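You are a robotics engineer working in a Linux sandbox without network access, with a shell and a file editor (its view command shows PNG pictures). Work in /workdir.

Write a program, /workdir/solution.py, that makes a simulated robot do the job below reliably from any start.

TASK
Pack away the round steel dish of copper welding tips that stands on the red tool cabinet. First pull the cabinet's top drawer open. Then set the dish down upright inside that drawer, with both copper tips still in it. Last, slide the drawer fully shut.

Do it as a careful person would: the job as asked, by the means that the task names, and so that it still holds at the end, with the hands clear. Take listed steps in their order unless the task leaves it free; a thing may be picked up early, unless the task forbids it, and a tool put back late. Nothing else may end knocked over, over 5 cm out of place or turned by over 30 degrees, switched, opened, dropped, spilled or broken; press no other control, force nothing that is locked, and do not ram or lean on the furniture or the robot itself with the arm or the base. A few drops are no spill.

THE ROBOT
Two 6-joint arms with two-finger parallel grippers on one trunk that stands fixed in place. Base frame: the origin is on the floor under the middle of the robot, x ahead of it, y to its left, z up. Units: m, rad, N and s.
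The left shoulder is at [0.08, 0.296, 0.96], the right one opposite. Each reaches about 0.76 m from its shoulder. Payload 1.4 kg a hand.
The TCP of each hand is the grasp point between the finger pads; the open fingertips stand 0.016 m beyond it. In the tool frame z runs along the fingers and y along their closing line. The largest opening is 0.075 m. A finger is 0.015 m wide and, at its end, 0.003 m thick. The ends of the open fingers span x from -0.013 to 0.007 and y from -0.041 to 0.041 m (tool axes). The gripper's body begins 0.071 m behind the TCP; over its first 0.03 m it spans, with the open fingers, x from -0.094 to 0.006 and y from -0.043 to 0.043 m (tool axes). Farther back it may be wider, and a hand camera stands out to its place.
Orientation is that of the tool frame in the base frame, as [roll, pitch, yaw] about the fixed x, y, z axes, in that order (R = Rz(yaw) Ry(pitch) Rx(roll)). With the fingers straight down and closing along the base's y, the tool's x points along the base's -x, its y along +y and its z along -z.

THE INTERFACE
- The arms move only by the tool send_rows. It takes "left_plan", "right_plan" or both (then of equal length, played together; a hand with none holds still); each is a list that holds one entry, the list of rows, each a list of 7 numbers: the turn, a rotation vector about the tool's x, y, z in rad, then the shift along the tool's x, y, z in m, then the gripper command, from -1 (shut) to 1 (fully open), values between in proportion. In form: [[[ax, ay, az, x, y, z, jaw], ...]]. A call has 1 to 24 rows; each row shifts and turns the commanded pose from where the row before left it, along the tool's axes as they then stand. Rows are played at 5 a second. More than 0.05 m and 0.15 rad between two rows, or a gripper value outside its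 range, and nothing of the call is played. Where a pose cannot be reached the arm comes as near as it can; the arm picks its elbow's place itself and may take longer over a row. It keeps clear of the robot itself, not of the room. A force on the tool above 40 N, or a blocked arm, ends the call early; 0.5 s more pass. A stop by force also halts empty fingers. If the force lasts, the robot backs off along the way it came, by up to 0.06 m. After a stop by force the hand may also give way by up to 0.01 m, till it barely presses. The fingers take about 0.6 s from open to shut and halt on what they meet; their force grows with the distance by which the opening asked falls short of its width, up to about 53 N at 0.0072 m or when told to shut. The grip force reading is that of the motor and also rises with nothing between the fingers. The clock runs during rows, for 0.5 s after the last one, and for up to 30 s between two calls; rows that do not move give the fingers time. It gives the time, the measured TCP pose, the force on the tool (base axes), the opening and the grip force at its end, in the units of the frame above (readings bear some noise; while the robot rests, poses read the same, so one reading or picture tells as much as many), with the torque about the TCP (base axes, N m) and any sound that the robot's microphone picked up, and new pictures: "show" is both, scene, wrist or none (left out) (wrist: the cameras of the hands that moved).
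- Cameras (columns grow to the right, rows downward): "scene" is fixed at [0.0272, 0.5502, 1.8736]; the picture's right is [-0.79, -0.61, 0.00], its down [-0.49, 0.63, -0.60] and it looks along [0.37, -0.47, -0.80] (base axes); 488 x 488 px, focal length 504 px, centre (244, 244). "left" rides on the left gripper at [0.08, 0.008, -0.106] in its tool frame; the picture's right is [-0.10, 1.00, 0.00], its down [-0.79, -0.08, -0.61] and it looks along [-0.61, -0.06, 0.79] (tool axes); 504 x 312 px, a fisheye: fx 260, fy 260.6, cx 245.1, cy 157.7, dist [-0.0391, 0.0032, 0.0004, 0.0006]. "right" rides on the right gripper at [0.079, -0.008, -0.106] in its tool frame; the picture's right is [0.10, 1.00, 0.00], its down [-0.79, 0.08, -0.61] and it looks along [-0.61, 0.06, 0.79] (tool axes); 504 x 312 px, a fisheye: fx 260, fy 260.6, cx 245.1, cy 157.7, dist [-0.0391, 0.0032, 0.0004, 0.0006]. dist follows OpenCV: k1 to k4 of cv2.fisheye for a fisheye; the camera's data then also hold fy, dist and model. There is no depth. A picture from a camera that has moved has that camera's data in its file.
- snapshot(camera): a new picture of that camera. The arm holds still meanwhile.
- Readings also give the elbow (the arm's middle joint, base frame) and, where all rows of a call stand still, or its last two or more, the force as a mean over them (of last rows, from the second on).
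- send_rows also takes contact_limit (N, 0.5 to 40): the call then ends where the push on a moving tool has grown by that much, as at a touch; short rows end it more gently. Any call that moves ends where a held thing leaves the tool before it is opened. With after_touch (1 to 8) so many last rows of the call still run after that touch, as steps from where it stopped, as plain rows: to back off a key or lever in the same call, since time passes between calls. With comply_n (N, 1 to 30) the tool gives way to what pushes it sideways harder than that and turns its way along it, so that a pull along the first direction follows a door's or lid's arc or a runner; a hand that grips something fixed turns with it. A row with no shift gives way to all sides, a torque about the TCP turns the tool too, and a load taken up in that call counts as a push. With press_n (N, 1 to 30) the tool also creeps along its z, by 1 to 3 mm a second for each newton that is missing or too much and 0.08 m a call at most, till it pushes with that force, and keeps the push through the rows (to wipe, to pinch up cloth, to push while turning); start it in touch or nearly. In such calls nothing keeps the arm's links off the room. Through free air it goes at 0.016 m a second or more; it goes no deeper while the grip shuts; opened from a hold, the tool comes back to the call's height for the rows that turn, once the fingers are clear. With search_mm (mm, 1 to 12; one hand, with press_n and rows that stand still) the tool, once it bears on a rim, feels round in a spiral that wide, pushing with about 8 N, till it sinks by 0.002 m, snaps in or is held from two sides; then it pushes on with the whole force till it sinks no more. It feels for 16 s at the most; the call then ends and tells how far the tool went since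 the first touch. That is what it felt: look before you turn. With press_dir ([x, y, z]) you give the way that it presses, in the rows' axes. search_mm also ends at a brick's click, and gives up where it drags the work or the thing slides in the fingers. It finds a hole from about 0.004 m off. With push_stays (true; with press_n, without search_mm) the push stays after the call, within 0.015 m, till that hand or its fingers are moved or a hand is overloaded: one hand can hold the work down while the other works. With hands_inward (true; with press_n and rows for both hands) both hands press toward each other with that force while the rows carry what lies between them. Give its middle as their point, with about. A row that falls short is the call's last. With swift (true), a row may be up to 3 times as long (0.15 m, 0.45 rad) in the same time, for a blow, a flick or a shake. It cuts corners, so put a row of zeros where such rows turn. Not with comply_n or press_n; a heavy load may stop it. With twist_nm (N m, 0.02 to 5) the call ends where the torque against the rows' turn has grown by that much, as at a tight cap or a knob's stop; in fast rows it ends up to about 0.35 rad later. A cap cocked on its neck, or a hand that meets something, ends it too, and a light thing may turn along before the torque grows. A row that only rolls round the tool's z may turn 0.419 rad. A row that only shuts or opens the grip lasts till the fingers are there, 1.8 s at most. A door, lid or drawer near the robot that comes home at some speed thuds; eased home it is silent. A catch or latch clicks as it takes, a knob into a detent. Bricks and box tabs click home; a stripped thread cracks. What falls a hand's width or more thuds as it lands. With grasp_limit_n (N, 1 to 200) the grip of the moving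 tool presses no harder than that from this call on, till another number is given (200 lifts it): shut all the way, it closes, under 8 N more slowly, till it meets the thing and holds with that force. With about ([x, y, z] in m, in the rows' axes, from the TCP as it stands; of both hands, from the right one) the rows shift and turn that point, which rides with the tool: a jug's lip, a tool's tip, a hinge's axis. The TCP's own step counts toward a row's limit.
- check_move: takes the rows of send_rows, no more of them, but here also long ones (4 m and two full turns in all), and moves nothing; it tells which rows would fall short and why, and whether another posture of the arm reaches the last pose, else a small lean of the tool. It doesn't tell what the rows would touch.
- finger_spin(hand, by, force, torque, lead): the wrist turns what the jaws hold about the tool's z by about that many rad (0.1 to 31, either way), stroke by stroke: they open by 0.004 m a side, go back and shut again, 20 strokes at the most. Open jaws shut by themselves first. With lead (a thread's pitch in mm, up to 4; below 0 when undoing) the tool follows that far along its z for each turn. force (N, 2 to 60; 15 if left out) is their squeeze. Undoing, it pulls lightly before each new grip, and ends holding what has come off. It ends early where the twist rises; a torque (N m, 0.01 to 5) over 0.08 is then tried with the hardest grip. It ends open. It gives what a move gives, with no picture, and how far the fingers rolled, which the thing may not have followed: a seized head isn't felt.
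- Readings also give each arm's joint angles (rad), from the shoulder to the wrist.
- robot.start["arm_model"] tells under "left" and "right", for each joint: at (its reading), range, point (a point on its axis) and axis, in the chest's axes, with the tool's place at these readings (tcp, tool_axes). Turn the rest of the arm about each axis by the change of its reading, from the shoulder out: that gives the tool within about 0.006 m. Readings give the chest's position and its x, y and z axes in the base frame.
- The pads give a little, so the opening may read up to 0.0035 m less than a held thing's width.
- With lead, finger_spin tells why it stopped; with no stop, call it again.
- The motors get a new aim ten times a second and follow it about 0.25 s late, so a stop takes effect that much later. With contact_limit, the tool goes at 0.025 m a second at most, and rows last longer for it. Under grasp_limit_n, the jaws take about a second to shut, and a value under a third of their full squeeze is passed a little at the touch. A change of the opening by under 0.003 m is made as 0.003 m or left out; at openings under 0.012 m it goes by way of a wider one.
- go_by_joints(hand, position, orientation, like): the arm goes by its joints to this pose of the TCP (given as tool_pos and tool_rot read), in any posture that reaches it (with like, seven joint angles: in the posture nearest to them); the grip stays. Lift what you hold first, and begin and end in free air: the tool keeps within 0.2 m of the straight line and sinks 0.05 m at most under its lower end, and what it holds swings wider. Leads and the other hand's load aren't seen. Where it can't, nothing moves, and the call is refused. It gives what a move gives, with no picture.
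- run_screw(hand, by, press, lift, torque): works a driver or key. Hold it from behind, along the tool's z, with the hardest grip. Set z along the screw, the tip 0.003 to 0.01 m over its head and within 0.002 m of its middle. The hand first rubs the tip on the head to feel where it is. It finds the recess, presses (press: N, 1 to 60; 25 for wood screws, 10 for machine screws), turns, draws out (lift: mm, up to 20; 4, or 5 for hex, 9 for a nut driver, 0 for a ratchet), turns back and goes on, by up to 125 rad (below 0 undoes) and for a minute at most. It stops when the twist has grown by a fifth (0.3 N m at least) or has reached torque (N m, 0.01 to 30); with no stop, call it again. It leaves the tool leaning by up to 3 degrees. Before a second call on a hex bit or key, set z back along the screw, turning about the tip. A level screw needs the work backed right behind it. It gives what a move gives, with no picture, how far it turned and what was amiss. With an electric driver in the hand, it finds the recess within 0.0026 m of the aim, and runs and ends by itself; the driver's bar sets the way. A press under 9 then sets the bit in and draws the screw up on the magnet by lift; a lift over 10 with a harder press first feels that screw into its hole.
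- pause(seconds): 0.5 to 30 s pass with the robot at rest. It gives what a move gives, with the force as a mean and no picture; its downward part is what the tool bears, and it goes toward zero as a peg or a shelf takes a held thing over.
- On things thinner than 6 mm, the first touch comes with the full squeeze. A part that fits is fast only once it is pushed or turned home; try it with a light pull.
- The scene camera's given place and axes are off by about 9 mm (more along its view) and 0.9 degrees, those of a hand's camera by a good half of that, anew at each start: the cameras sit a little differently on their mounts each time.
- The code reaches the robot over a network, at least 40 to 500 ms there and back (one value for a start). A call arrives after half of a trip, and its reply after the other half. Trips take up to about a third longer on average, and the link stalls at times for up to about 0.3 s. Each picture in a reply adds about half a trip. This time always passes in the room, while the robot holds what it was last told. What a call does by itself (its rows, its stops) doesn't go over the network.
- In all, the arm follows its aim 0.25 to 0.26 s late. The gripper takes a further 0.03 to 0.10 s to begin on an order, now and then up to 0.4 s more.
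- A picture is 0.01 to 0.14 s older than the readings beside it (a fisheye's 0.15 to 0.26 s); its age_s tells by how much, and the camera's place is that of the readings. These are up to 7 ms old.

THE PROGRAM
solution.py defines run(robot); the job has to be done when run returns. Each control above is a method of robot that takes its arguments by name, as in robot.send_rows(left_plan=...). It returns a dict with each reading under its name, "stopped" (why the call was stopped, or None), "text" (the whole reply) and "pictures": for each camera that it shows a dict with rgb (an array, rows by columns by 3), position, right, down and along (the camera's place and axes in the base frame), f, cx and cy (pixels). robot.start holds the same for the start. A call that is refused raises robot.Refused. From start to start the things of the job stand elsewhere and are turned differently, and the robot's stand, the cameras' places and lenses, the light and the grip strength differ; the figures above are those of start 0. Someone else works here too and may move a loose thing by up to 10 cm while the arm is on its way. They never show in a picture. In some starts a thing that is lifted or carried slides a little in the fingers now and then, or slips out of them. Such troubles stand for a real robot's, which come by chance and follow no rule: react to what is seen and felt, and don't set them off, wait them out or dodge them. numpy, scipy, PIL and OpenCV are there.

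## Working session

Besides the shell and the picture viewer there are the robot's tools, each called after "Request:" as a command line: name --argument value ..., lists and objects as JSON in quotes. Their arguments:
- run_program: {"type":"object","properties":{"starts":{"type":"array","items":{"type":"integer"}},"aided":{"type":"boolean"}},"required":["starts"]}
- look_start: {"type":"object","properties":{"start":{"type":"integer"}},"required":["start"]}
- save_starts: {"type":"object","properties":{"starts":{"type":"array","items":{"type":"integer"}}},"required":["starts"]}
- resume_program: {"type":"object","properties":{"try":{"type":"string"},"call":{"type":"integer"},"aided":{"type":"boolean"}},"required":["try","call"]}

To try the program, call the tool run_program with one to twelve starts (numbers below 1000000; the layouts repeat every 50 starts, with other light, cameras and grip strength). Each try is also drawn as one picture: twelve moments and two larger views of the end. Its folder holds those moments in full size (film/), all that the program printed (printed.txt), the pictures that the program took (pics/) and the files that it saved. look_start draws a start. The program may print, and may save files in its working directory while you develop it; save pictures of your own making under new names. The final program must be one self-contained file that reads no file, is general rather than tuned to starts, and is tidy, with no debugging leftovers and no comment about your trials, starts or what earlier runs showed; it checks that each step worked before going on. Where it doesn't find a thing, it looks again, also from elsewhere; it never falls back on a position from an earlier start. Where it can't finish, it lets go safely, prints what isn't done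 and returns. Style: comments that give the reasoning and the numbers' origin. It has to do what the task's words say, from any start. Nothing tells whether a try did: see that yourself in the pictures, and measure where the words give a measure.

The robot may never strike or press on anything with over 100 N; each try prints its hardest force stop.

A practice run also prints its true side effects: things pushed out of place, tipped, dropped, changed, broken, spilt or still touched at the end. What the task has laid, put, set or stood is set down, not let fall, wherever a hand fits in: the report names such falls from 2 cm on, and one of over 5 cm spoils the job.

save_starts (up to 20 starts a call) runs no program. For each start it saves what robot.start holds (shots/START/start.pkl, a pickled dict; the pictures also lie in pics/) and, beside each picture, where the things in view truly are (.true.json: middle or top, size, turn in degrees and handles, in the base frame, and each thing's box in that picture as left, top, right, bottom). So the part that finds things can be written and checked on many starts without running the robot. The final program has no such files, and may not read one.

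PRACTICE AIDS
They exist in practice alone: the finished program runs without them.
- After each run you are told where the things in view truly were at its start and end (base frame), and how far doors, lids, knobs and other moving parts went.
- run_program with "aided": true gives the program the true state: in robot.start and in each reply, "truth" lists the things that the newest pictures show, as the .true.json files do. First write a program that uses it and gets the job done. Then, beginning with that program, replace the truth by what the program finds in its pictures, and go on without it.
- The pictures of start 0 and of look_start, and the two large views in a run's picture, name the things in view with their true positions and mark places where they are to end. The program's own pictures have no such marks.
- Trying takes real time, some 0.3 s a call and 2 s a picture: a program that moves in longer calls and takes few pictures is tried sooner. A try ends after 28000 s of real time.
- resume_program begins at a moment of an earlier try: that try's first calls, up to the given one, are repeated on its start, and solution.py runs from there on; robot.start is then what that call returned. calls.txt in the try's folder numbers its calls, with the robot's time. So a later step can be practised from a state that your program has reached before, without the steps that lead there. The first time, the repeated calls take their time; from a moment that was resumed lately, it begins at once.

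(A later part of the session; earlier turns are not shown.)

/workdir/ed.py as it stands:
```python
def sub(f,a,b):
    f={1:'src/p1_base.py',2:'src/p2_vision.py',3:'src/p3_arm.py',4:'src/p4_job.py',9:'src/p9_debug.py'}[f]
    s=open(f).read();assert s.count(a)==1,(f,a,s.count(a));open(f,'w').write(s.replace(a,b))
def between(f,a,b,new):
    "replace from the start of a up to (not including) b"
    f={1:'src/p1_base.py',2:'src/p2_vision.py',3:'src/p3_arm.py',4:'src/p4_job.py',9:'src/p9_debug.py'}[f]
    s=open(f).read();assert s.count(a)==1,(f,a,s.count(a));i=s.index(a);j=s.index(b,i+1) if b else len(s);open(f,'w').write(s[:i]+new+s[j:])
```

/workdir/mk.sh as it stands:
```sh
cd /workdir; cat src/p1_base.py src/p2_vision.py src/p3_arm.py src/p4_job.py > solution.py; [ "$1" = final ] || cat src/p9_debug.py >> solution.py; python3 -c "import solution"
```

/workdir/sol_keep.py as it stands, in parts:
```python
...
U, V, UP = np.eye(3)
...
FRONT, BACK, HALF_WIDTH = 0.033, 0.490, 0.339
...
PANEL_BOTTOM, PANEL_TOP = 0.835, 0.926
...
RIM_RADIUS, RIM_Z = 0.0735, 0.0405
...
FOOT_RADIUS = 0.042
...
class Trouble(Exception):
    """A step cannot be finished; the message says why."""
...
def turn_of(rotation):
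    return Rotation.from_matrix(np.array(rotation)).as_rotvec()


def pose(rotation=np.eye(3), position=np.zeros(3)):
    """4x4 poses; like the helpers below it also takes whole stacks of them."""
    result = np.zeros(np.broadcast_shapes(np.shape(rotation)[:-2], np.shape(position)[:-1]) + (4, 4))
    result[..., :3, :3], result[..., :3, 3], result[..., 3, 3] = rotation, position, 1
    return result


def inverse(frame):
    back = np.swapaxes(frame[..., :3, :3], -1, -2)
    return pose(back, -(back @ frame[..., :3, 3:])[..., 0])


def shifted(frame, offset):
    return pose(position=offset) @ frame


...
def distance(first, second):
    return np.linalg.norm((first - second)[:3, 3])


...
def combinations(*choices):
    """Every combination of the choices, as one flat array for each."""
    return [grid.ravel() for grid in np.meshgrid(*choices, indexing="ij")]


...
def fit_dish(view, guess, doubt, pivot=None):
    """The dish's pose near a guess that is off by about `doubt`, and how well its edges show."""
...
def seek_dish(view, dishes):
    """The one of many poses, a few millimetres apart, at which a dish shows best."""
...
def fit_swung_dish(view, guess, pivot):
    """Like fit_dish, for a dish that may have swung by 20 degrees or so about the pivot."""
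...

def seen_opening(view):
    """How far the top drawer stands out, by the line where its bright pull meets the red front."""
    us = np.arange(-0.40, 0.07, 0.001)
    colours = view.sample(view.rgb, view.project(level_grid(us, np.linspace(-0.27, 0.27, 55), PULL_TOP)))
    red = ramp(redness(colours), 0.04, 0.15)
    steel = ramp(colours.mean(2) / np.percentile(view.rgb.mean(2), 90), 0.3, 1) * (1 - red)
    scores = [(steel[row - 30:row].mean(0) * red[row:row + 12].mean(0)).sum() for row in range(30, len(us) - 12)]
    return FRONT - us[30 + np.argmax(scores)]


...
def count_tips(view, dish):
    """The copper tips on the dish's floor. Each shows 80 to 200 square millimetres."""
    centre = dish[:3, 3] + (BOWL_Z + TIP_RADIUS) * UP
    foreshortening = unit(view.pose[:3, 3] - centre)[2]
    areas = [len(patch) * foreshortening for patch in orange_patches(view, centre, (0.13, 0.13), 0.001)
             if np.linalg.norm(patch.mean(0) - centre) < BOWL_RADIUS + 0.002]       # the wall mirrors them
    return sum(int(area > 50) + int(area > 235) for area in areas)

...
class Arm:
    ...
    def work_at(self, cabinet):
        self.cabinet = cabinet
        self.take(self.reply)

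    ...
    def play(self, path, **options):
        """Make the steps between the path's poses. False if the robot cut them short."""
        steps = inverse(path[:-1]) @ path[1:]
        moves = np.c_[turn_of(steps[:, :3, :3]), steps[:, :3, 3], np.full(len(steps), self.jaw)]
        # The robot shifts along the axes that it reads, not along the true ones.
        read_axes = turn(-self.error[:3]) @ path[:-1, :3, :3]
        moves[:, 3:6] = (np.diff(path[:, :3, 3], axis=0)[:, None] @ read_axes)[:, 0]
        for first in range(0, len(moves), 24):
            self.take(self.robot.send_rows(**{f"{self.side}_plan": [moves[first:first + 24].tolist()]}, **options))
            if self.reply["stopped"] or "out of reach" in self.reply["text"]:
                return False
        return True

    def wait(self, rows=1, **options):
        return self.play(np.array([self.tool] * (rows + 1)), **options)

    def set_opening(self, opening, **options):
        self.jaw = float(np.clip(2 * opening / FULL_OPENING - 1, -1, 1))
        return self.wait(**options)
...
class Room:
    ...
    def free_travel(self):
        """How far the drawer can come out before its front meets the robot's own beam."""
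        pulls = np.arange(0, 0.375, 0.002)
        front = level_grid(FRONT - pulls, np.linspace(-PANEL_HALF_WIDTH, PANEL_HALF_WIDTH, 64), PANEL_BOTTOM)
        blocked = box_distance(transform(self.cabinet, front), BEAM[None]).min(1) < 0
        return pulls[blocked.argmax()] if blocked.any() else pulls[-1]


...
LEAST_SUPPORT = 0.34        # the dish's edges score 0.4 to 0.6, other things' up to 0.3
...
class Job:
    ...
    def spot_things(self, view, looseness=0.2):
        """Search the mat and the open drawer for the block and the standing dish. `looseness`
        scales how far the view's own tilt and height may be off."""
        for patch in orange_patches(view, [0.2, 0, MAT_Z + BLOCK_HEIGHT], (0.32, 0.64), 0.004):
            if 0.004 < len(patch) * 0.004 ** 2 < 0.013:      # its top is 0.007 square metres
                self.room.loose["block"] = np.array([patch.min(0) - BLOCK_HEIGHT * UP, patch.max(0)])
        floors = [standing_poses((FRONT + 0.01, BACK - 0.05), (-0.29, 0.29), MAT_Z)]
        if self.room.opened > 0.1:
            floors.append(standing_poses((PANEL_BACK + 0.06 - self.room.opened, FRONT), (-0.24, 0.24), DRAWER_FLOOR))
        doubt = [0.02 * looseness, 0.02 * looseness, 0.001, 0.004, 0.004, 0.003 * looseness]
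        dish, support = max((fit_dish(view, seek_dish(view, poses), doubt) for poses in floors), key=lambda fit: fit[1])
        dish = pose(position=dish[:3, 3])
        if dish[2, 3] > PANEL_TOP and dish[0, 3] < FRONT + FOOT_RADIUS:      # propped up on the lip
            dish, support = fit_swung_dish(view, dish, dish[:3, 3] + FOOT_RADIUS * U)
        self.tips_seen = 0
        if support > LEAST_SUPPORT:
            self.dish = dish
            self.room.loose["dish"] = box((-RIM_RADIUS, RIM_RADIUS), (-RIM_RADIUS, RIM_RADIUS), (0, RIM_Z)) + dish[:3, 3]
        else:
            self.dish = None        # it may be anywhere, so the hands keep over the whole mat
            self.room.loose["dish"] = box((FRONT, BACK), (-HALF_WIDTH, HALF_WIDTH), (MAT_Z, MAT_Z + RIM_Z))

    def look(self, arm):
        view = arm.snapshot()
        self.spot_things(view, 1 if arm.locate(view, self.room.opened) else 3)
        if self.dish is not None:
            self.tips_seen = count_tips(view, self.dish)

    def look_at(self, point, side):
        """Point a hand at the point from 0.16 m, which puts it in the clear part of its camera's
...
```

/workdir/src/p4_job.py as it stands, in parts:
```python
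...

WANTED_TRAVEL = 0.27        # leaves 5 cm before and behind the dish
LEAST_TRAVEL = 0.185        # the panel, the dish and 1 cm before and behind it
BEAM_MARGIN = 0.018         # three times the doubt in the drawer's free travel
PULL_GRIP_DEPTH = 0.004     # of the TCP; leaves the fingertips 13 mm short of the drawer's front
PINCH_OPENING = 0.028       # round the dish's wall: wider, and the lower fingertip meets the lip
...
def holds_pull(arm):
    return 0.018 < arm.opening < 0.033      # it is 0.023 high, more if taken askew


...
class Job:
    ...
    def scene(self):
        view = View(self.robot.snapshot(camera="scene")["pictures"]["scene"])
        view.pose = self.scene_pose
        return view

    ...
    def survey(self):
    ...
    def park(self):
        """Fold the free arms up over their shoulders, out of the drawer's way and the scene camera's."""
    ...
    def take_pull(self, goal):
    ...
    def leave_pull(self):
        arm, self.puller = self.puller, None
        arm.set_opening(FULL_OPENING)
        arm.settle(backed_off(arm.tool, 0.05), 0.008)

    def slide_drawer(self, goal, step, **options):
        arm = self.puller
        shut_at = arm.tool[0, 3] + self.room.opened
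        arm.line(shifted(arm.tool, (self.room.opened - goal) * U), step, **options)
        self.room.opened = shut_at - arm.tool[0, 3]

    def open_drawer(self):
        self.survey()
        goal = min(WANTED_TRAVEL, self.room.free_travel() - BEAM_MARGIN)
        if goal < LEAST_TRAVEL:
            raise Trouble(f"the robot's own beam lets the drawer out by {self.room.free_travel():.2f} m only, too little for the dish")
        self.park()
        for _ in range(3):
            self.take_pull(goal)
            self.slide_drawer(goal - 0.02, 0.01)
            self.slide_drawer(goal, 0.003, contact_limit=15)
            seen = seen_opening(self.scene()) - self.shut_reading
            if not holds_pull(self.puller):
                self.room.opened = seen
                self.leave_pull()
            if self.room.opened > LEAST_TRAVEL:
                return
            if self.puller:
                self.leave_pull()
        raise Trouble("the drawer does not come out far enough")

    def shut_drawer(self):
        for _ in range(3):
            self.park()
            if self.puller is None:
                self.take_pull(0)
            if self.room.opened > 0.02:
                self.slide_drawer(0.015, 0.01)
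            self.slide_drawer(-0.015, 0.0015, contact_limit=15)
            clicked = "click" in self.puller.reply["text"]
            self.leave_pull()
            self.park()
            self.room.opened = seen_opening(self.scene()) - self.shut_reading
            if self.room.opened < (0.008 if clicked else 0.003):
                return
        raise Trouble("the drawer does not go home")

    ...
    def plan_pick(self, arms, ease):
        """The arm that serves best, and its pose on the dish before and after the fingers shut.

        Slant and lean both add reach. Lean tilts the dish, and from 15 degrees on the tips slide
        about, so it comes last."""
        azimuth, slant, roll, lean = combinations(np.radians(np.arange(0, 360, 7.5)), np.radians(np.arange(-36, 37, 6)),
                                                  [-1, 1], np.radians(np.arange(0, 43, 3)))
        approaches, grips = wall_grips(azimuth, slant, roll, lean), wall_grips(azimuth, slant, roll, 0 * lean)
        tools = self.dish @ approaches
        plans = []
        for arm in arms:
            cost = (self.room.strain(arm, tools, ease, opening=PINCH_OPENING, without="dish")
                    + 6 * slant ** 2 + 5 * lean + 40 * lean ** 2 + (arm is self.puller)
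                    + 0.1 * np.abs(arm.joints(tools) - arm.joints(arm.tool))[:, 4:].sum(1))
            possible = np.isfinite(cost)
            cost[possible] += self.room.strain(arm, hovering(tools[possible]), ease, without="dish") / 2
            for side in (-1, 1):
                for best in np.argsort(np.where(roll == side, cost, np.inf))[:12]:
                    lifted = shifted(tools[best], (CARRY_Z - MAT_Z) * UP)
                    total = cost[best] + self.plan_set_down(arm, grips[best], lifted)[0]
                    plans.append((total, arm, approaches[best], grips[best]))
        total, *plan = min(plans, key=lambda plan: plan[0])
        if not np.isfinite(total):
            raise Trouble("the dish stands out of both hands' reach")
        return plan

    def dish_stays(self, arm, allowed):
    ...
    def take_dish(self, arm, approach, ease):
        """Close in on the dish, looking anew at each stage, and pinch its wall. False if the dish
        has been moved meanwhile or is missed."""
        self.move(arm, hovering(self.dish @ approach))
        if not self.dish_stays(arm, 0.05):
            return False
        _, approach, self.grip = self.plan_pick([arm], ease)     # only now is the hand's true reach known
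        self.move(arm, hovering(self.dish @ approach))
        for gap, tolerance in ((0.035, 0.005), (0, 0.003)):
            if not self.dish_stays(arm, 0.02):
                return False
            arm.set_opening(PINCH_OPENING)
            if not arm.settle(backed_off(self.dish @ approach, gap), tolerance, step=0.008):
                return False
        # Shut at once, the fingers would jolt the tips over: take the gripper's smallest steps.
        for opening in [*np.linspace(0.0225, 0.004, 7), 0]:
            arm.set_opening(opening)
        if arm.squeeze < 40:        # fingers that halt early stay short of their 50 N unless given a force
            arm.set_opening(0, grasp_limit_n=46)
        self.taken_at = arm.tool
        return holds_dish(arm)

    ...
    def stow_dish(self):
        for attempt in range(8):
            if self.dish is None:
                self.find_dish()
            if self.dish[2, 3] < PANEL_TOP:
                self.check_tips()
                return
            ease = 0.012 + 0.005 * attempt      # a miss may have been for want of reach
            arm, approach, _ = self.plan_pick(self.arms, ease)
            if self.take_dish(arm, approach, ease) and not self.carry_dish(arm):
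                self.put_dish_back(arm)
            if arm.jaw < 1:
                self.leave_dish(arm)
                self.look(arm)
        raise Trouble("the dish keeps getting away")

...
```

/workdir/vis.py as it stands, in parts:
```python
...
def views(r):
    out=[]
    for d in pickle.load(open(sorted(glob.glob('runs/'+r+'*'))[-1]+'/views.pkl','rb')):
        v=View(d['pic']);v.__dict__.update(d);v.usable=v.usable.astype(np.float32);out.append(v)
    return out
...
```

```bash
cd /workdir && cp -r src src_031 && python3 - <<'E'
from ed import *
sub(2,'''def seen_opening(view):''','''def range_dish(view, guess):
    """Like fit_dish, for a standing dish in a view whose own height may be off by 2 cm: the size
    at which the dish shows tells its distance."""
    sight = (view.pose - guess)[:3, 3] - RIM_Z * UP
    u, v, z = combinations(*[np.linspace(-0.016, 0.016, 17)] * 2, np.linspace(-0.024, 0.024, 17))
    dishes = shifted(guess, np.c_[u, v, 0 * z] + np.outer(z, sight / sight[2]))
    return fit_dish(view, seek_dish(view, dishes), [0.02, 0.02, 0.001, 0.004, 0.004, 0.004])


def seen_opening(view):''')
sub(3,'''            return False
        tool = view.pose @ inverse(self.mount)
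        self.error = np.r_[turn_of(tool[:3, :3] @ self.read[:3, :3].T), (tool - self.read)[:3, 3]]
        return True
''','''            return False
        self.believe(view)
        return True

    def believe(self, view):
        tool = view.pose @ inverse(self.mount)
        self.error = np.r_[turn_of(tool[:3, :3] @ self.read[:3, :3].T), (tool - self.read)[:3, 3]]
''')
sub(4,'''        if dish[2, 3] > PANEL_TOP and dish[0, 3] < FRONT + FOOT_RADIUS:      # propped up on the lip
            dish, support = fit_swung_dish(view, dish, dish[:3, 3] + FOOT_RADIUS * U)
''','''        if dish[2, 3] > PANEL_TOP and dish[0, 3] < FRONT + FOOT_RADIUS:      # propped up on the lip
            dish, support = fit_swung_dish(view, dish, dish[:3, 3] + FOOT_RADIUS * U)
        elif view.fisheye is not None:      # one corner of the cabinet leaves a hand's height in doubt
            ranged, ranged_support = range_dish(view, dish)
            if ranged_support > max(support, LEAST_SUPPORT) + 0.04:
                view.pose, support = shifted(view.pose, (dish - ranged)[:3, 3]), ranged_support
''')
sub(4,'''        if self.dish is not None:
            self.tips_seen = count_tips(view, self.dish)
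''','''        if self.dish is not None:
            arm.believe(view)
            self.tips_seen = count_tips(view, self.dish)
''')
E
cat > t16.py <<'E'
from vis import *
for d in sorted(sum((glob.glob('runs/%s*'%r) for r in sys.argv[1:]),[])):
    o=[]
    for v in views(d[5:]):
        if v.fits and v.fisheye is not None and v.opening>.02:
            for old,s in v.fits[:2]:
                g=pose(position=old[:3,3])
                t=time.time();new,s2=range_dish(v,g)
                if s<.34 and s2>.3 or s>=.34 and s2>s+.04: o.append('#%d %.2f>%.2f %s'%(v.n,s,s2,((new-g)[:3,3]*1e3).round()))
    print(d[-3:],*o)
print(time.time()-t)
E
python3 t16.py 024 031
```

```text
102
104
106 #7 0.57>0.62 [-3. -2.  8.] #8 0.57>0.72 [-4.  5. 10.] #9 0.60>0.66 [1. 5. 4.] #14 0.55>0.65 [-1.  1.  3.]
107 #7 0.66>0.71 [-2. -1.  3.] #8 0.56>0.60 [-2. -1.  2.]
110
112
114
120 #14 0.66>0.71 [0. 0. 2.]
121 #7 0.42>0.57 [ 5. 11. 18.] #8 0.39>0.62 [-0. 13. 18.] #9 0.42>0.56 [-6. 11. 15.] #14 0.49>0.65 [ 4. 11. 14.]
122
123
124
125 #14 0.61>0.68 [1. 0. 3.]
126 #14 0.65>0.69 [1. 1. 2.]
127 #14 0.28>0.31 [ 4. 28. 15.] #19 0.68>0.73 [0. 0. 2.]
128
129
130
131
133
0.21755552291870117
```

```bash
cd /workdir && python3 - <<'E'
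from ed import *
between(4,'WANTED_TRAVEL = ','PULL_GRIP_DEPTH','''LEAST_TRAVEL = 0.185        # of the drawer: its panel, the dish and 1 cm before and behind that
TRAVEL_RANGE = 0.21, 0.27   # the same with 2 to 5 cm
TRAVEL_DOUBT = 0.025        # in where the drawer meets the robot's beam
''')
between(4,'    def open_drawer(self):','    def shut_drawer','''    def share_error(self, arm):
        """Two thirds of what a hand first finds itself off by is the scene camera's error in
        placing the cabinet, which would mislead the other hand alike."""
        shift = arm.error[3:] * [1, 1, 0] * 2 / 3
        arm.error[3:] -= shift
        self.room.cabinet = self.room.cabinet @ pose(position=-shift)
        for each in self.arms:
            each.work_at(self.room.cabinet)

    def travel_goal(self):
        free = self.room.free_travel()
        if free < LEAST_TRAVEL - TRAVEL_DOUBT:
            raise Trouble(f"the robot's own beam lets the drawer out by {free:.2f} m only, too little for the dish")
        return np.clip(free - TRAVEL_DOUBT, *TRAVEL_RANGE)

    def open_drawer(self):
        self.survey()
        self.park()
        for attempt in range(3):
            self.take_pull(self.travel_goal())
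            if attempt == 0:
                self.share_error(self.puller)
            goal = self.travel_goal()
            self.slide_drawer(min(goal, self.room.free_travel() - TRAVEL_DOUBT) - 0.02, 0.01)
            self.slide_drawer(goal, 0.003, contact_limit=15)
            seen = seen_opening(self.scene()) - self.shut_reading
            if not holds_pull(self.puller):
                self.room.opened = seen
                self.leave_pull()
            if self.room.opened > LEAST_TRAVEL:
                return
            if self.puller:
                self.leave_pull()
        raise Trouble("the drawer does not come out far enough")

''')
sub(4,'''        """The arm that serves best, and its pose on the dish before and after the fingers shut.
''','''        """The arm that serves best and its pose on the dish before and after the fingers shut, or
        None if the dish is out of reach.
''')
sub(4,'''        if not np.isfinite(total):
            raise Trouble("the dish stands out of both hands' reach")
        return plan
''','''        return plan if np.isfinite(total) else None
''')
sub(4,'''        _, approach, self.grip = self.plan_pick([arm], ease)     # only now is the hand's true reach known
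''','''        plan = self.plan_pick([arm], ease)      # only now is the hand's true reach known
        if plan is None:
            return False
        _, approach, self.grip = plan
''')
sub(4,'''            arm, approach, _ = self.plan_pick(self.arms, ease)
''','''            plan = self.plan_pick(self.arms, ease)
            if plan is None:
                self.dish = None                # something else may have been taken for it
                continue
            arm, approach, _ = plan
''')
sub(4,'''"the dish keeps getting away"''','''"the dish stands out of reach or keeps getting away"''')
E
sh mk.sh; grep -n "seen" src/p4_job.py
```

```text
29:        self.dish = None        # its pose where it was last seen standing
30:        self.tips_seen = 0      # in the dish, in that same picture
33:        self.shut_reading = 0   # what seen_opening makes of the shut drawer
57:            raise Trouble("the red tool cabinet is nowhere to be seen")
68:        self.shut_reading = seen_opening(view)
89:        self.tips_seen = 0
102:            self.tips_seen = count_tips(view, self.dish)
131:        raise Trouble("the dish is nowhere to be seen standing upright")
229:            seen = seen_opening(self.scene()) - self.shut_reading
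231:                self.room.opened = seen
250:            self.room.opened = seen_opening(self.scene()) - self.shut_reading
329:        is felt and seen in it."""
411:            if self.tips_seen < 2:
413:        if self.tips_seen < 2:
```

```bash
cd /workdir && python3 - <<'E'
from ed import *
sub(4,'''            seen = seen_opening(self.scene()) - self.shut_reading
            if not holds_pull(self.puller):
                self.room.opened = seen
''','''            if not holds_pull(self.puller):
                self.room.opened = seen_opening(self.scene()) - self.shut_reading
''')
E
sh mk.sh
```

```text
(no output)
```

Request:
run_program --starts '[150,151,152,154,159,163,164,167,169,180,193,197]'

```text
start 150: the program ran to its end; ended at 142 s after 99 calls; force stops 0; side effects: none; picture: runs/034_start150/film.png
truly, at the start (base frame, m): top tool cabinet drawer middle [0.708, 0.241, 0.872], slid to 0.0 (shut 0.0, open 0.375); steel parts dish middle [0.74, 0.203, 0.981], turned -45.0 degrees; sanding block middle [0.552, 0.368, 0.975], turned 45.0 degrees; second tool cabinet drawer middle [0.708, 0.241, 0.779], slid to 0.0 (shut 0.0, open 0.375); vice handle middle [0.733, -0.568, 0.928], turned to 0.0 degrees (shut 0.0, open 8640.0); new contact tip middle [0.726, 0.217, 0.977], turned -45.0 degrees
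truly, at the end (base frame, m): top tool cabinet drawer middle [0.708, 0.241, 0.872], slid to 0.0 (shut 0.0, open 0.375); steel parts dish middle [0.748, 0.224, 0.873], turned -56.0 degrees; sanding block middle [0.552, 0.368, 0.975], turned 45.0 degrees; new contact tip middle [0.743, 0.241, 0.87], turned -54.0 degrees
truly, parts that move: top tool cabinet drawer slides from 0 (shut) to 375 (open) mm: 0 at the start, 0 to 270.3 on the way, 0 at the end; second tool cabinet drawer slides from 0 (shut) to 375 (open) mm: 0 at the start, 0 to 0 on the way, 0 at the end; vice handle turns from 0 (shut) to 8640 (open) degrees: 0 at the start, 0 to 0 on the way, 0 at the end; third tool cabinet drawer slides from 0 (shut) to 375 (open) mm: 0 at the start, 0 to 0 on the way, 0 at the end; fourth tool cabinet drawer slides from 0 (shut) to 375 (open) mm: 0 at the start, 0 to 0 on the way, 0 at the end
Done: the dish stands in the shut top drawer with both tips in it.

start 151: the program ran to its end; ended at 221 s after 149 calls; force stops 1, the hardest at 44 N; side effects: tip was pushed out of place; picture: runs/034_start151/film.png
truly, at the start (base frame, m): top tool cabinet drawer middle [0.821, -0.13, 0.872], slid to 0.0 (shut 0.0, open 0.375); steel parts dish middle [0.814, -0.18, 0.981], turned -90.0 degrees; vice jaw middle [0.441, -0.72, 0.912], slid to 0.0 (shut 0.0, open 0.096); new contact tip middle [0.814, -0.2, 0.977], turned -90.0 degrees; vice handle middle [0.267, -0.72, 0.928], turned to 0.0 degrees (shut 0.0, open 8640.0); new contact tip middle [0.814, -0.16, 0.977], turned -90.0 degrees
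truly, at the end (base frame, m): top tool cabinet drawer middle [0.821, -0.13, 0.872], slid to 0.0003 (shut 0.0, open 0.375); sanding block middle [0.8, 0.07, 0.975], turned 0.0 degrees
truly, parts that move: top tool cabinet drawer slides from 0 (shut) to 375 (open) mm: 0 at the start, 0 to 267.2 on the way, 0.3 at the end; vice jaw slides from 0 (shut) to 96 (open) mm: 0 at the start, 0 to 0 on the way, 0 at the end; vice handle turns from 0 (shut) to 8640 (open) degrees: 0 at the start, 0 to 0 on the way, 0 at the end; second tool cabinet drawer slides from 0 (shut) to 375 (open) mm: 0 at the start, 0 to 0 on the way, 0 at the end; third tool cabinet drawer slides from 0 (shut) to 375 (open) mm: 0 at the start, 0 to 0 on the way, 0 at the end; fourth tool cabinet drawer slides from 0 (shut) to 375 (open) mm: 0 at the start, 0 to 0 on the way, 0 at the end
Done: the dish stands in the shut top drawer with both tips in it.

start 152: the program ran to its end; ended at 129 s after 69 calls; force stops 0; side effects: none; picture: runs/034_start152/film.png
truly, at the start (base frame, m): top tool cabinet drawer middle [0.814, 0.206, 0.872], slid to 0.0 (shut 0.0, open 0.375); steel parts dish middle [0.774, 0.174, 0.981], turned -45.0 degrees; parts bin middle [0.368, 0.65, 0.86], turned -49.0 degrees; sanding block middle [0.658, 0.332, 0.975], turned 45.0 degrees
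truly, at the end (base frame, m): top tool cabinet drawer middle [0.814, 0.206, 0.872], slid to -0.0 (shut 0.0, open 0.375); steel parts dish middle [0.798, 0.244, 0.873], turned -60.0 degrees; sanding block middle [0.658, 0.332, 0.975], turned 45.0 degrees; new contact tip middle [0.741, 0.236, 0.869], turned -84.0 degrees; new contact tip middle [0.748, 0.262, 0.869], turned -93.0 degrees
truly, parts that move: top tool cabinet drawer slides from 0 (shut) to 375 (open) mm: 0 at the start, 0 to 269.3 on the way, -0 at the end; second tool cabinet drawer slides from 0 (shut) to 375 (open) mm: 0 at the start, 0 to 0 on the way, 0 at the end; third tool cabinet drawer slides from 0 (shut) to 375 (open) mm: 0 at the start, 0 to 0 on the way, 0 at the end; fourth tool cabinet drawer slides from 0 (shut) to 375 (open) mm: 0 at the start, 0 to 0 on the way, 0 at the end
Done: the dish stands in the shut top drawer with both tips in it.

start 154: the program ran to its end; ended at 106 s after 68 calls; force stops 0; side effects: none; picture: runs/034_start154/film.png
truly, at the start (base frame, m): top tool cabinet drawer middle [0.743, 0.206, 0.872], slid to 0.0 (shut 0.0, open 0.375); steel parts dish middle [0.772, 0.105, 0.981], turned -45.0 degrees; sanding block middle [0.587, 0.332, 0.975], turned 45.0 degrees; parts bin middle [0.297, 0.65, 0.86], turned -49.0 degrees
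truly, at the end (base frame, m): top tool cabinet drawer middle [0.743, 0.206, 0.872], slid to 0.0 (shut 0.0, open 0.375); steel parts dish middle [0.76, 0.213, 0.873], turned -62.0 degrees; sanding block middle [0.587, 0.332, 0.975], turned 45.0 degrees; new contact tip middle [0.749, 0.231, 0.869], turned -61.0 degrees; new contact tip middle [0.767, 0.197, 0.87], turned -60.0 degrees
truly, parts that move: top tool cabinet drawer slides from 0 (shut) to 375 (open) mm: 0 at the start, 0 to 268.8 on the way, 0 at the end; second tool cabinet drawer slides from 0 (shut) to 375 (open) mm: 0 at the start, 0 to 0 on the way, 0 at the end; third tool cabinet drawer slides from 0 (shut) to 375 (open) mm: 0 at the start, 0 to 0 on the way, 0 at the end; fourth tool cabinet drawer slides from 0 (shut) to 375 (open) mm: 0 at the start, 0 to 0 on the way, 0 at the end
Done: the dish stands in the shut top drawer with both tips in it.

start 159: the program ran to its end; ended at 129 s after 86 calls; force stops 0; side effects: none; picture: runs/034_start159/film.png
truly, at the start (base frame, m): top tool cabinet drawer middle [0.814, 0.206, 0.872], slid to 0.0 (shut 0.0, open 0.375); steel parts dish middle [0.787, 0.161, 0.981], turned -45.0 degrees; parts bin middle [0.368, 0.65, 0.86], turned -49.0 degrees; sanding block middle [0.658, 0.332, 0.975], turned 45.0 degrees
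truly, at the end (base frame, m): top tool cabinet drawer middle [0.814, 0.206, 0.872], slid to -0.0 (shut 0.0, open 0.375); sanding block middle [0.658, 0.332, 0.975], turned 45.0 degrees
truly, parts that move: top tool cabinet drawer slides from 0 (shut) to 375 (open) mm: 0 at the start, 0 to 270 on the way, -0 at the end; second tool cabinet drawer slides from 0 (shut) to 375 (open) mm: 0 at the start, 0 to 0 on the way, 0 at the end; third tool cabinet drawer slides from 0 (shut) to 375 (open) mm: 0 at the start, 0 to 0 on the way, 0 at the end; fourth tool cabinet drawer slides from 0 (shut) to 375 (open) mm: 0 at the start, 0 to 0 on the way, 0 at the end
Done: the dish stands in the shut top drawer with both tips in it.

start 163: the program ran to its end; ended at 135 s after 73 calls; force stops 0; side effects: none; picture: runs/034_start163/film.png
truly, at the start (base frame, m): top tool cabinet drawer middle [0.743, 0.135, 0.872], slid to 0.0 (shut 0.0, open 0.375); steel parts dish middle [0.796, 0.117, 0.981], turned -45.0 degrees; sanding block middle [0.587, 0.262, 0.975], turned 45.0 degrees; parts bin middle [0.297, 0.579, 0.86], turned -49.0 degrees
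truly, at the end (base frame, m): top tool cabinet drawer middle [0.743, 0.135, 0.872], slid to 0.0 (shut 0.0, open 0.375); steel parts dish middle [0.761, 0.139, 0.873], turned -67.0 degrees; sanding block middle [0.587, 0.262, 0.975], turned 45.0 degrees; new contact tip middle [0.704, 0.137, 0.869], turned -90.0 degrees; new contact tip middle [0.713, 0.162, 0.869], turned -99.0 degrees
truly, parts that move: top tool cabinet drawer slides from 0 (shut) to 375 (open) mm: 0 at the start, 0 to 268.7 on the way, 0 at the end; second tool cabinet drawer slides from 0 (shut) to 375 (open) mm: 0 at the start, 0 to 0 on the way, 0 at the end; third tool cabinet drawer slides from 0 (shut) to 375 (open) mm: 0 at the start, 0 to 0 on the way, 0 at the end; fourth tool cabinet drawer slides from 0 (shut) to 375 (open) mm: 0 at the start, 0 to 0 on the way, 0 at the end
Done: the dish stands in the shut top drawer with both tips in it.

start 164: the program ran to its end; ended at 118 s after 70 calls; force stops 0; side effects: none; picture: runs/034_start164/film.png
truly, at the start (base frame, m): top tool cabinet drawer middle [0.814, 0.206, 0.872], slid to 0.0 (shut 0.0, open 0.375); steel parts dish middle [0.768, 0.18, 0.981], turned -45.0 degrees; sanding block middle [0.658, 0.332, 0.975], turned 45.0 degrees; parts bin middle [0.368, 0.65, 0.86], turned -49.0 degrees
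truly, at the end (base frame, m): top tool cabinet drawer middle [0.814, 0.206, 0.872], slid to -0.0 (shut 0.0, open 0.375); steel parts dish middle [0.766, 0.276, 0.873], turned -59.0 degrees; sanding block middle [0.658, 0.332, 0.975], turned 45.0 degrees; new contact tip middle [0.755, 0.293, 0.87], turned -60.0 degrees; new contact tip middle [0.774, 0.259, 0.87], turned -60.0 degrees
truly, parts that move: top tool cabinet drawer slides from 0 (shut) to 375 (open) mm: 0 at the start, 0 to 271.9 on the way, -0 at the end; second tool cabinet drawer slides from 0 (shut) to 375 (open) mm: 0 at the start, 0 to 0 on the way, 0 at the end; third tool cabinet drawer slides from 0 (shut) to 375 (open) mm: 0 at the start, 0 to 0 on the way, 0 at the end; fourth tool cabinet drawer slides from 0 (shut) to 375 (open) mm: 0 at the start, 0 to 0 on the way, 0 at the end
Done: the dish stands in the shut top drawer with both tips in it.

start 167: the program ran to its end; ended at 123 s after 69 calls; force stops 0; side effects: none; picture: runs/034_start167/film.png
truly, at the start (base frame, m): top tool cabinet drawer middle [0.814, 0.206, 0.872], slid to 0.0 (shut 0.0, open 0.375); steel parts dish middle [0.781, 0.167, 0.981], turned -45.0 degrees; sanding block middle [0.658, 0.332, 0.975], turned 45.0 degrees; parts bin middle [0.368, 0.65, 0.86], turned -49.0 degrees
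truly, at the end (base frame, m): top tool cabinet drawer middle [0.814, 0.206, 0.872], slid to 0.0 (shut 0.0, open 0.375); steel parts dish middle [0.796, 0.244, 0.873], turned -61.0 degrees; sanding block middle [0.658, 0.332, 0.975], turned 45.0 degrees
truly, parts that move: top tool cabinet drawer slides from 0 (shut) to 375 (open) mm: 0 at the start, 0 to 271.6 on the way, 0 at the end; second tool cabinet drawer slides from 0 (shut) to 375 (open) mm: 0 at the start, 0 to 0 on the way, 0 at the end; third tool cabinet drawer slides from 0 (shut) to 375 (open) mm: 0 at the start, 0 to 0 on the way, 0 at the end; fourth tool cabinet drawer slides from 0 (shut) to 375 (open) mm: 0 at the start, 0 to 0 on the way, 0 at the end
Done: the dish stands in the shut top drawer with both tips in it.

start 169: the program ran to its end; ended at 135 s after 80 calls; force stops 0; side effects: none; picture: runs/034_start169/film.png
truly, at the start (base frame, m): top tool cabinet drawer middle [0.708, 0.171, 0.872], slid to 0.0 (shut 0.0, open 0.375); steel parts dish middle [0.731, 0.075, 0.981], turned -45.0 degrees; sanding block middle [0.552, 0.297, 0.975], turned 45.0 degrees; new contact tip middle [0.717, 0.089, 0.977], turned -45.0 degrees; new contact tip middle [0.745, 0.061, 0.977], turned -45.0 degrees; second tool cabinet drawer middle [0.708, 0.171, 0.779], slid to 0.0 (shut 0.0, open 0.375); third tool cabinet drawer middle [0.708, 0.171, 0.685], slid to 0.0 (shut 0.0, open 0.375); parts bin middle [0.262, 0.614, 0.86], turned -49.0 degrees
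truly, at the end (base frame, m): top tool cabinet drawer middle [0.708, 0.171, 0.872], slid to 0.0 (shut 0.0, open 0.375); steel parts dish middle [0.753, 0.138, 0.873], turned -70.0 degrees; sanding block middle [0.552, 0.297, 0.975], turned 45.0 degrees; new contact tip middle [0.745, 0.157, 0.87], turned -70.0 degrees; new contact tip middle [0.757, 0.12, 0.87], turned -70.0 degrees; second tool cabinet drawer middle [0.708, 0.171, 0.779], slid to 0.0 (shut 0.0, open 0.375)
truly, parts that move: top tool cabinet drawer slides from 0 (shut) to 375 (open) mm: 0 at the start, 0 to 268.9 on the way, 0 at the end; second tool cabinet drawer slides from 0 (shut) to 375 (open) mm: 0 at the start, 0 to 0 on the way, 0 at the end; third tool cabinet drawer slides from 0 (shut) to 375 (open) mm: 0 at the start, 0 to 0 on the way, 0 at the end; fourth tool cabinet drawer slides from 0 (shut) to 375 (open) mm: 0 at the start, 0 to 0 on the way, 0 at the end
Done: the dish stands in the shut top drawer with both tips in it.

start 180: the program ran to its end; ended at 114 s after 69 calls; force stops 0; side effects: none; picture: runs/034_start180/film.png
truly, at the start (base frame, m): top tool cabinet drawer middle [0.708, 0.171, 0.872], slid to 0.0 (shut 0.0, open 0.375); steel parts dish middle [0.752, 0.144, 0.981], turned -45.0 degrees; sanding block middle [0.552, 0.297, 0.975], turned 45.0 degrees; new contact tip middle [0.738, 0.158, 0.977], turned -45.0 degrees; new contact tip middle [0.767, 0.13, 0.977], turned -45.0 degrees; second tool cabinet drawer middle [0.708, 0.171, 0.779], slid to 0.0 (shut 0.0, open 0.375); third tool cabinet drawer middle [0.708, 0.171, 0.685], slid to 0.0 (shut 0.0, open 0.375); parts bin middle [0.262, 0.614, 0.86], turned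 -49.0 degrees
truly, at the end (base frame, m): top tool cabinet drawer middle [0.708, 0.171, 0.872], slid to 0.0 (shut 0.0, open 0.375); steel parts dish middle [0.689, 0.207, 0.873], turned -65.0 degrees; sanding block middle [0.552, 0.297, 0.975], turned 45.0 degrees; new contact tip middle [0.682, 0.225, 0.87], turned -66.0 degrees; new contact tip middle [0.698, 0.19, 0.87], turned -64.0 degrees
truly, parts that move: top tool cabinet drawer slides from 0 (shut) to 375 (open) mm: 0 at the start, 0 to 270.2 on the way, 0 at the end; second tool cabinet drawer slides from 0 (shut) to 375 (open) mm: 0 at the start, 0 to 0 on the way, 0 at the end; third tool cabinet drawer slides from 0 (shut) to 375 (open) mm: 0 at the start, 0 to 0 on the way, 0 at the end; fourth tool cabinet drawer slides from 0 (shut) to 375 (open) mm: 0 at the start, 0 to 0 on the way, 0 at the end
Done: the dish stands in the shut top drawer with both tips in it.

start 193: the program ran to its end; ended at 114 s after 74 calls; force stops 0; side effects: none; picture: runs/034_start193/film.png
truly, at the start (base frame, m): top tool cabinet drawer middle [0.814, 0.206, 0.872], slid to 0.0 (shut 0.0, open 0.375); steel parts dish middle [0.783, 0.165, 0.981], turned -45.0 degrees; parts bin middle [0.368, 0.65, 0.86], turned -49.0 degrees; sanding block middle [0.658, 0.332, 0.975], turned 45.0 degrees
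truly, at the end (base frame, m): top tool cabinet drawer middle [0.814, 0.206, 0.872], slid to -0.0 (shut 0.0, open 0.375); steel parts dish middle [0.799, 0.245, 0.873], turned -63.0 degrees; sanding block middle [0.658, 0.332, 0.975], turned 45.0 degrees; new contact tip middle [0.741, 0.244, 0.869], turned -89.0 degrees
truly, parts that move: top tool cabinet drawer slides from 0 (shut) to 375 (open) mm: 0 at the start, 0 to 270.7 on the way, -0 at the end; second tool cabinet drawer slides from 0 (shut) to 375 (open) mm: 0 at the start, 0 to 0 on the way, 0 at the end; third tool cabinet drawer slides from 0 (shut) to 375 (open) mm: 0 at the start, 0 to 0 on the way, 0 at the end; fourth tool cabinet drawer slides from 0 (shut) to 375 (open) mm: 0 at the start, 0 to 0 on the way, 0 at the end
Done: the dish stands in the shut top drawer with both tips in it.

start 197: the program ran to its end; ended at 107 s after 66 calls; force stops 0; side effects: none; picture: runs/034_start197/film.png
truly, at the start (base frame, m): top tool cabinet drawer middle [0.814, 0.206, 0.872], slid to 0.0 (shut 0.0, open 0.375); steel parts dish middle [0.783, 0.165, 0.981], turned -45.0 degrees; parts bin middle [0.368, 0.65, 0.86], turned -49.0 degrees; sanding block middle [0.658, 0.332, 0.975], turned 45.0 degrees
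truly, at the end (base frame, m): top tool cabinet drawer middle [0.814, 0.206, 0.872], slid to -0.0 (shut 0.0, open 0.375); steel parts dish middle [0.771, 0.269, 0.873], turned -70.0 degrees; sanding block middle [0.658, 0.332, 0.975], turned 45.0 degrees; new contact tip middle [0.716, 0.258, 0.869], turned -80.0 degrees; new contact tip middle [0.718, 0.288, 0.869], turned -112.0 degrees
truly, parts that move: top tool cabinet drawer slides from 0 (shut) to 375 (open) mm: 0 at the start, 0 to 268.7 on the way, -0 at the end; second tool cabinet drawer slides from 0 (shut) to 375 (open) mm: 0 at the start, 0 to 0 on the way, 0 at the end; third tool cabinet drawer slides from 0 (shut) to 375 (open) mm: 0 at the start, 0 to 0 on the way, 0 at the end; fourth tool cabinet drawer slides from 0 (shut) to 375 (open) mm: 0 at the start, 0 to 0 on the way, 0 at the end
Done: the dish stands in the shut top drawer with both tips in it.
```

```bash
cd /workdir; python3 sm.py 34
```

```text
== 034_start167 69 calls
 so-0.004 
 PICK left az164 flare33 slant39.4 roll1 
 PICK left az164 flare39 slant34.1 roll1 tips#8:1 held(z37.9 f34.0 s36.5) held(z40.1 f33.3 s35.5) held(z41.2 f32.9 s35.7) sup#12:0.39 held(z46.0 f32.2 s36.7) so-0.005 Done
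== 034_start163 73 calls
 so-0.005 
 PICK left az164 flare45 slant40.6 roll1 
 PICK left az157 flare45 slant34.6 roll1 tips#8:1 l t62[held thing left the tool; the commanded po held(z38.4 f25.4 s33.9) held(z42.8 f24.4 s33.7) held(z44.5 f23.8 s33.8) sup#12:0.39 sup#12:0.39 held(z44.3 f24.0 s33.7) so-0.005 Done
== 034_start169 80 calls
 so-0.000 
 PICK left az149 flare33 slant33.5 roll1 
 PICK left az149 flare33 slant33.5 roll1 held(z38.2 f22.0 s31.9) held(z38.9 f21.7 s31.4) held(z43.5 f20.3 s31.8) held(z44.5 f20.4 s32.2) tips#13:1 so-0.000 Done
== 034_start193 74 calls
 so-0.003 
 PICK left az157 flare39 slant34.1 roll1 
 PICK left az164 flare42 slant34.4 roll1 tips#8:1 held(z37.7 f26.9 s29.7) held(z40.5 f26.1 s30.2) held(z42.6 f25.6 s30.5) held(z43.9 f25.3 s30.5) held(z44.3 f25.0 s30.3) so-0.003 Done
== 034_start180 69 calls
 so-0.002 
 PICK left az157 flare36 slant33.8 roll1 
 PICK left az157 flare33 slant33.5 roll1 tips#8:1 sup#9:0.32 held(z36.6 f28.4 s32.5) held(z37.2 f28.3 s32.3) held(z37.6 f27.9 s32.1) sup#12:0.38 sup#12:0.37 held(z43.5 f26.9 s34.1) so-0.003 Done
== 034_start152 69 calls
 so-0.003 
 PICK left az164 flare36 slant33.8 roll1 
 PICK left az157 flare42 slant28.4 roll1 tips#8:1 held(z37.4 f23.0 s26.0) held(z40.6 f22.1 s22.0) held(z42.7 f21.7 s22.1) held(z42.5 f21.7 s21.8) so-0.004 Done
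== 034_start197 66 calls
 so-0.003 
 PICK left az164 flare39 slant34.1 roll1 
 PICK left az164 flare45 slant34.6 roll1 tips#8:1 l t54[held thing left the tool; the commanded po l t55[held thing left the tool; the commanded po held(z40.6 f21.4 s32.1) held(z45.1 f21.5 s25.8) held(z47.3 f20.9 s26.0) held(z47.9 f21.0 s26.3) so-0.003 Done
== 034_start150 99 calls
 so-0.000 
 PICK left az164 flare30 slant33.2 roll1 
 PICK left az164 flare30 slant39.1 roll1 tips#8:1 l t56[held thing left the tool; the commanded po held() 
 PICK left az164 flare30 slant33.2 roll1 
 PICK left az164 flare30 slant33.2 roll1 held(z39.7 f21.9 s30.7) held(z39.4 f21.6 s30.5) held(z40.0 f22.0 s31.3) held(z42.8 f21.5 s32.1) so-0.000 Done
== 034_start164 70 calls
 so-0.000 
 PICK left az164 flare36 slant33.8 roll1 
 PICK left az157 flare36 slant27.8 roll1 held(z37.8 f22.7 s28.8) held(z41.3 f21.7 s28.3) held(z42.1 f21.4 s28.2) held(z43.2 f21.1 s28.5) held(z42.6 f21.4 s28.4) so-0.000 Done
== 034_start151 149 calls
 so-0.002 
 PICK right az172 flare54 slant-30.5 roll1 sup#6:0.39 sup#6:0.39 
 PICK None 
 PICK right az172 flare51 slant-30.7 roll1 sup#8:0.34 sup#8:0.34 tips#8:1 
 PICK right az172 flare51 slant-30.7 roll1 sup#9:0.36 sup#9:0.36 tips#9:1 sup#11:0.35 sup#11:0.35 
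 PICK right az172 flare51 slant-30.7 roll1 sup#12:0.36 sup#12:0.36 
 PICK right az172 flare51 slant-30.7 roll1 sup#13:0.36 sup#13:0.35 tips#15:0 
 PICK left az-158 flare30 slant39.1 roll1 tips#16:0 
 PICK None sup#17:0.33 sup#17:0.33 sup#18:0.32 sup#18:0.35 sup#19:0.38 sup#19:0.37 
 PICK right az-172 flare57 slant12.3 roll-1 
 PICK right az-172 flare54 slant12.5 roll-1 r t134[held thing left the tool; the commanded p r t136[held thing left the tool; the commanded p held(z37.5 f17.4 s14.8) held(z36.3 f17.5 s13.2) held(z36.4 f17.5 s13.2) held(z36.1 f17.1 s13.6) held(z36.6 f17.1 s13.3) tips#28:1 l t212[click, F passed its limit at 44 N (the re l t213[F changed by as much as was asked; the co so-0.002 Done
== 034_start159 86 calls
 so-0.007 
 PICK left az164 flare39 slant40 roll1 
 PICK left az164 flare42 slant34.4 roll1 tips#8:1 sup#9:0.34 held(z36.9 f32.8 s36.7) held(z38.1 f32.7 s36.2) held(z38.9 f32.4 s36.2) held(z42.6 f31.6 s37.0) r t91[F changed by as much as was asked; the com so0.012 so-0.007 Done
== 034_start154 68 calls
 so-0.000 
 PICK left az157 flare45 slant34.6 roll1 
 PICK left az157 flare39 slant34.1 roll1 tips#8:1 l t52[held thing left the tool; the commanded po held(z39.6 f25.9 s35.8) held(z41.2 f25.6 s35.6) held(z41.3 f25.3 s35.6) held(z41.4 f25.5 s35.8) so-0.000 Done
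```

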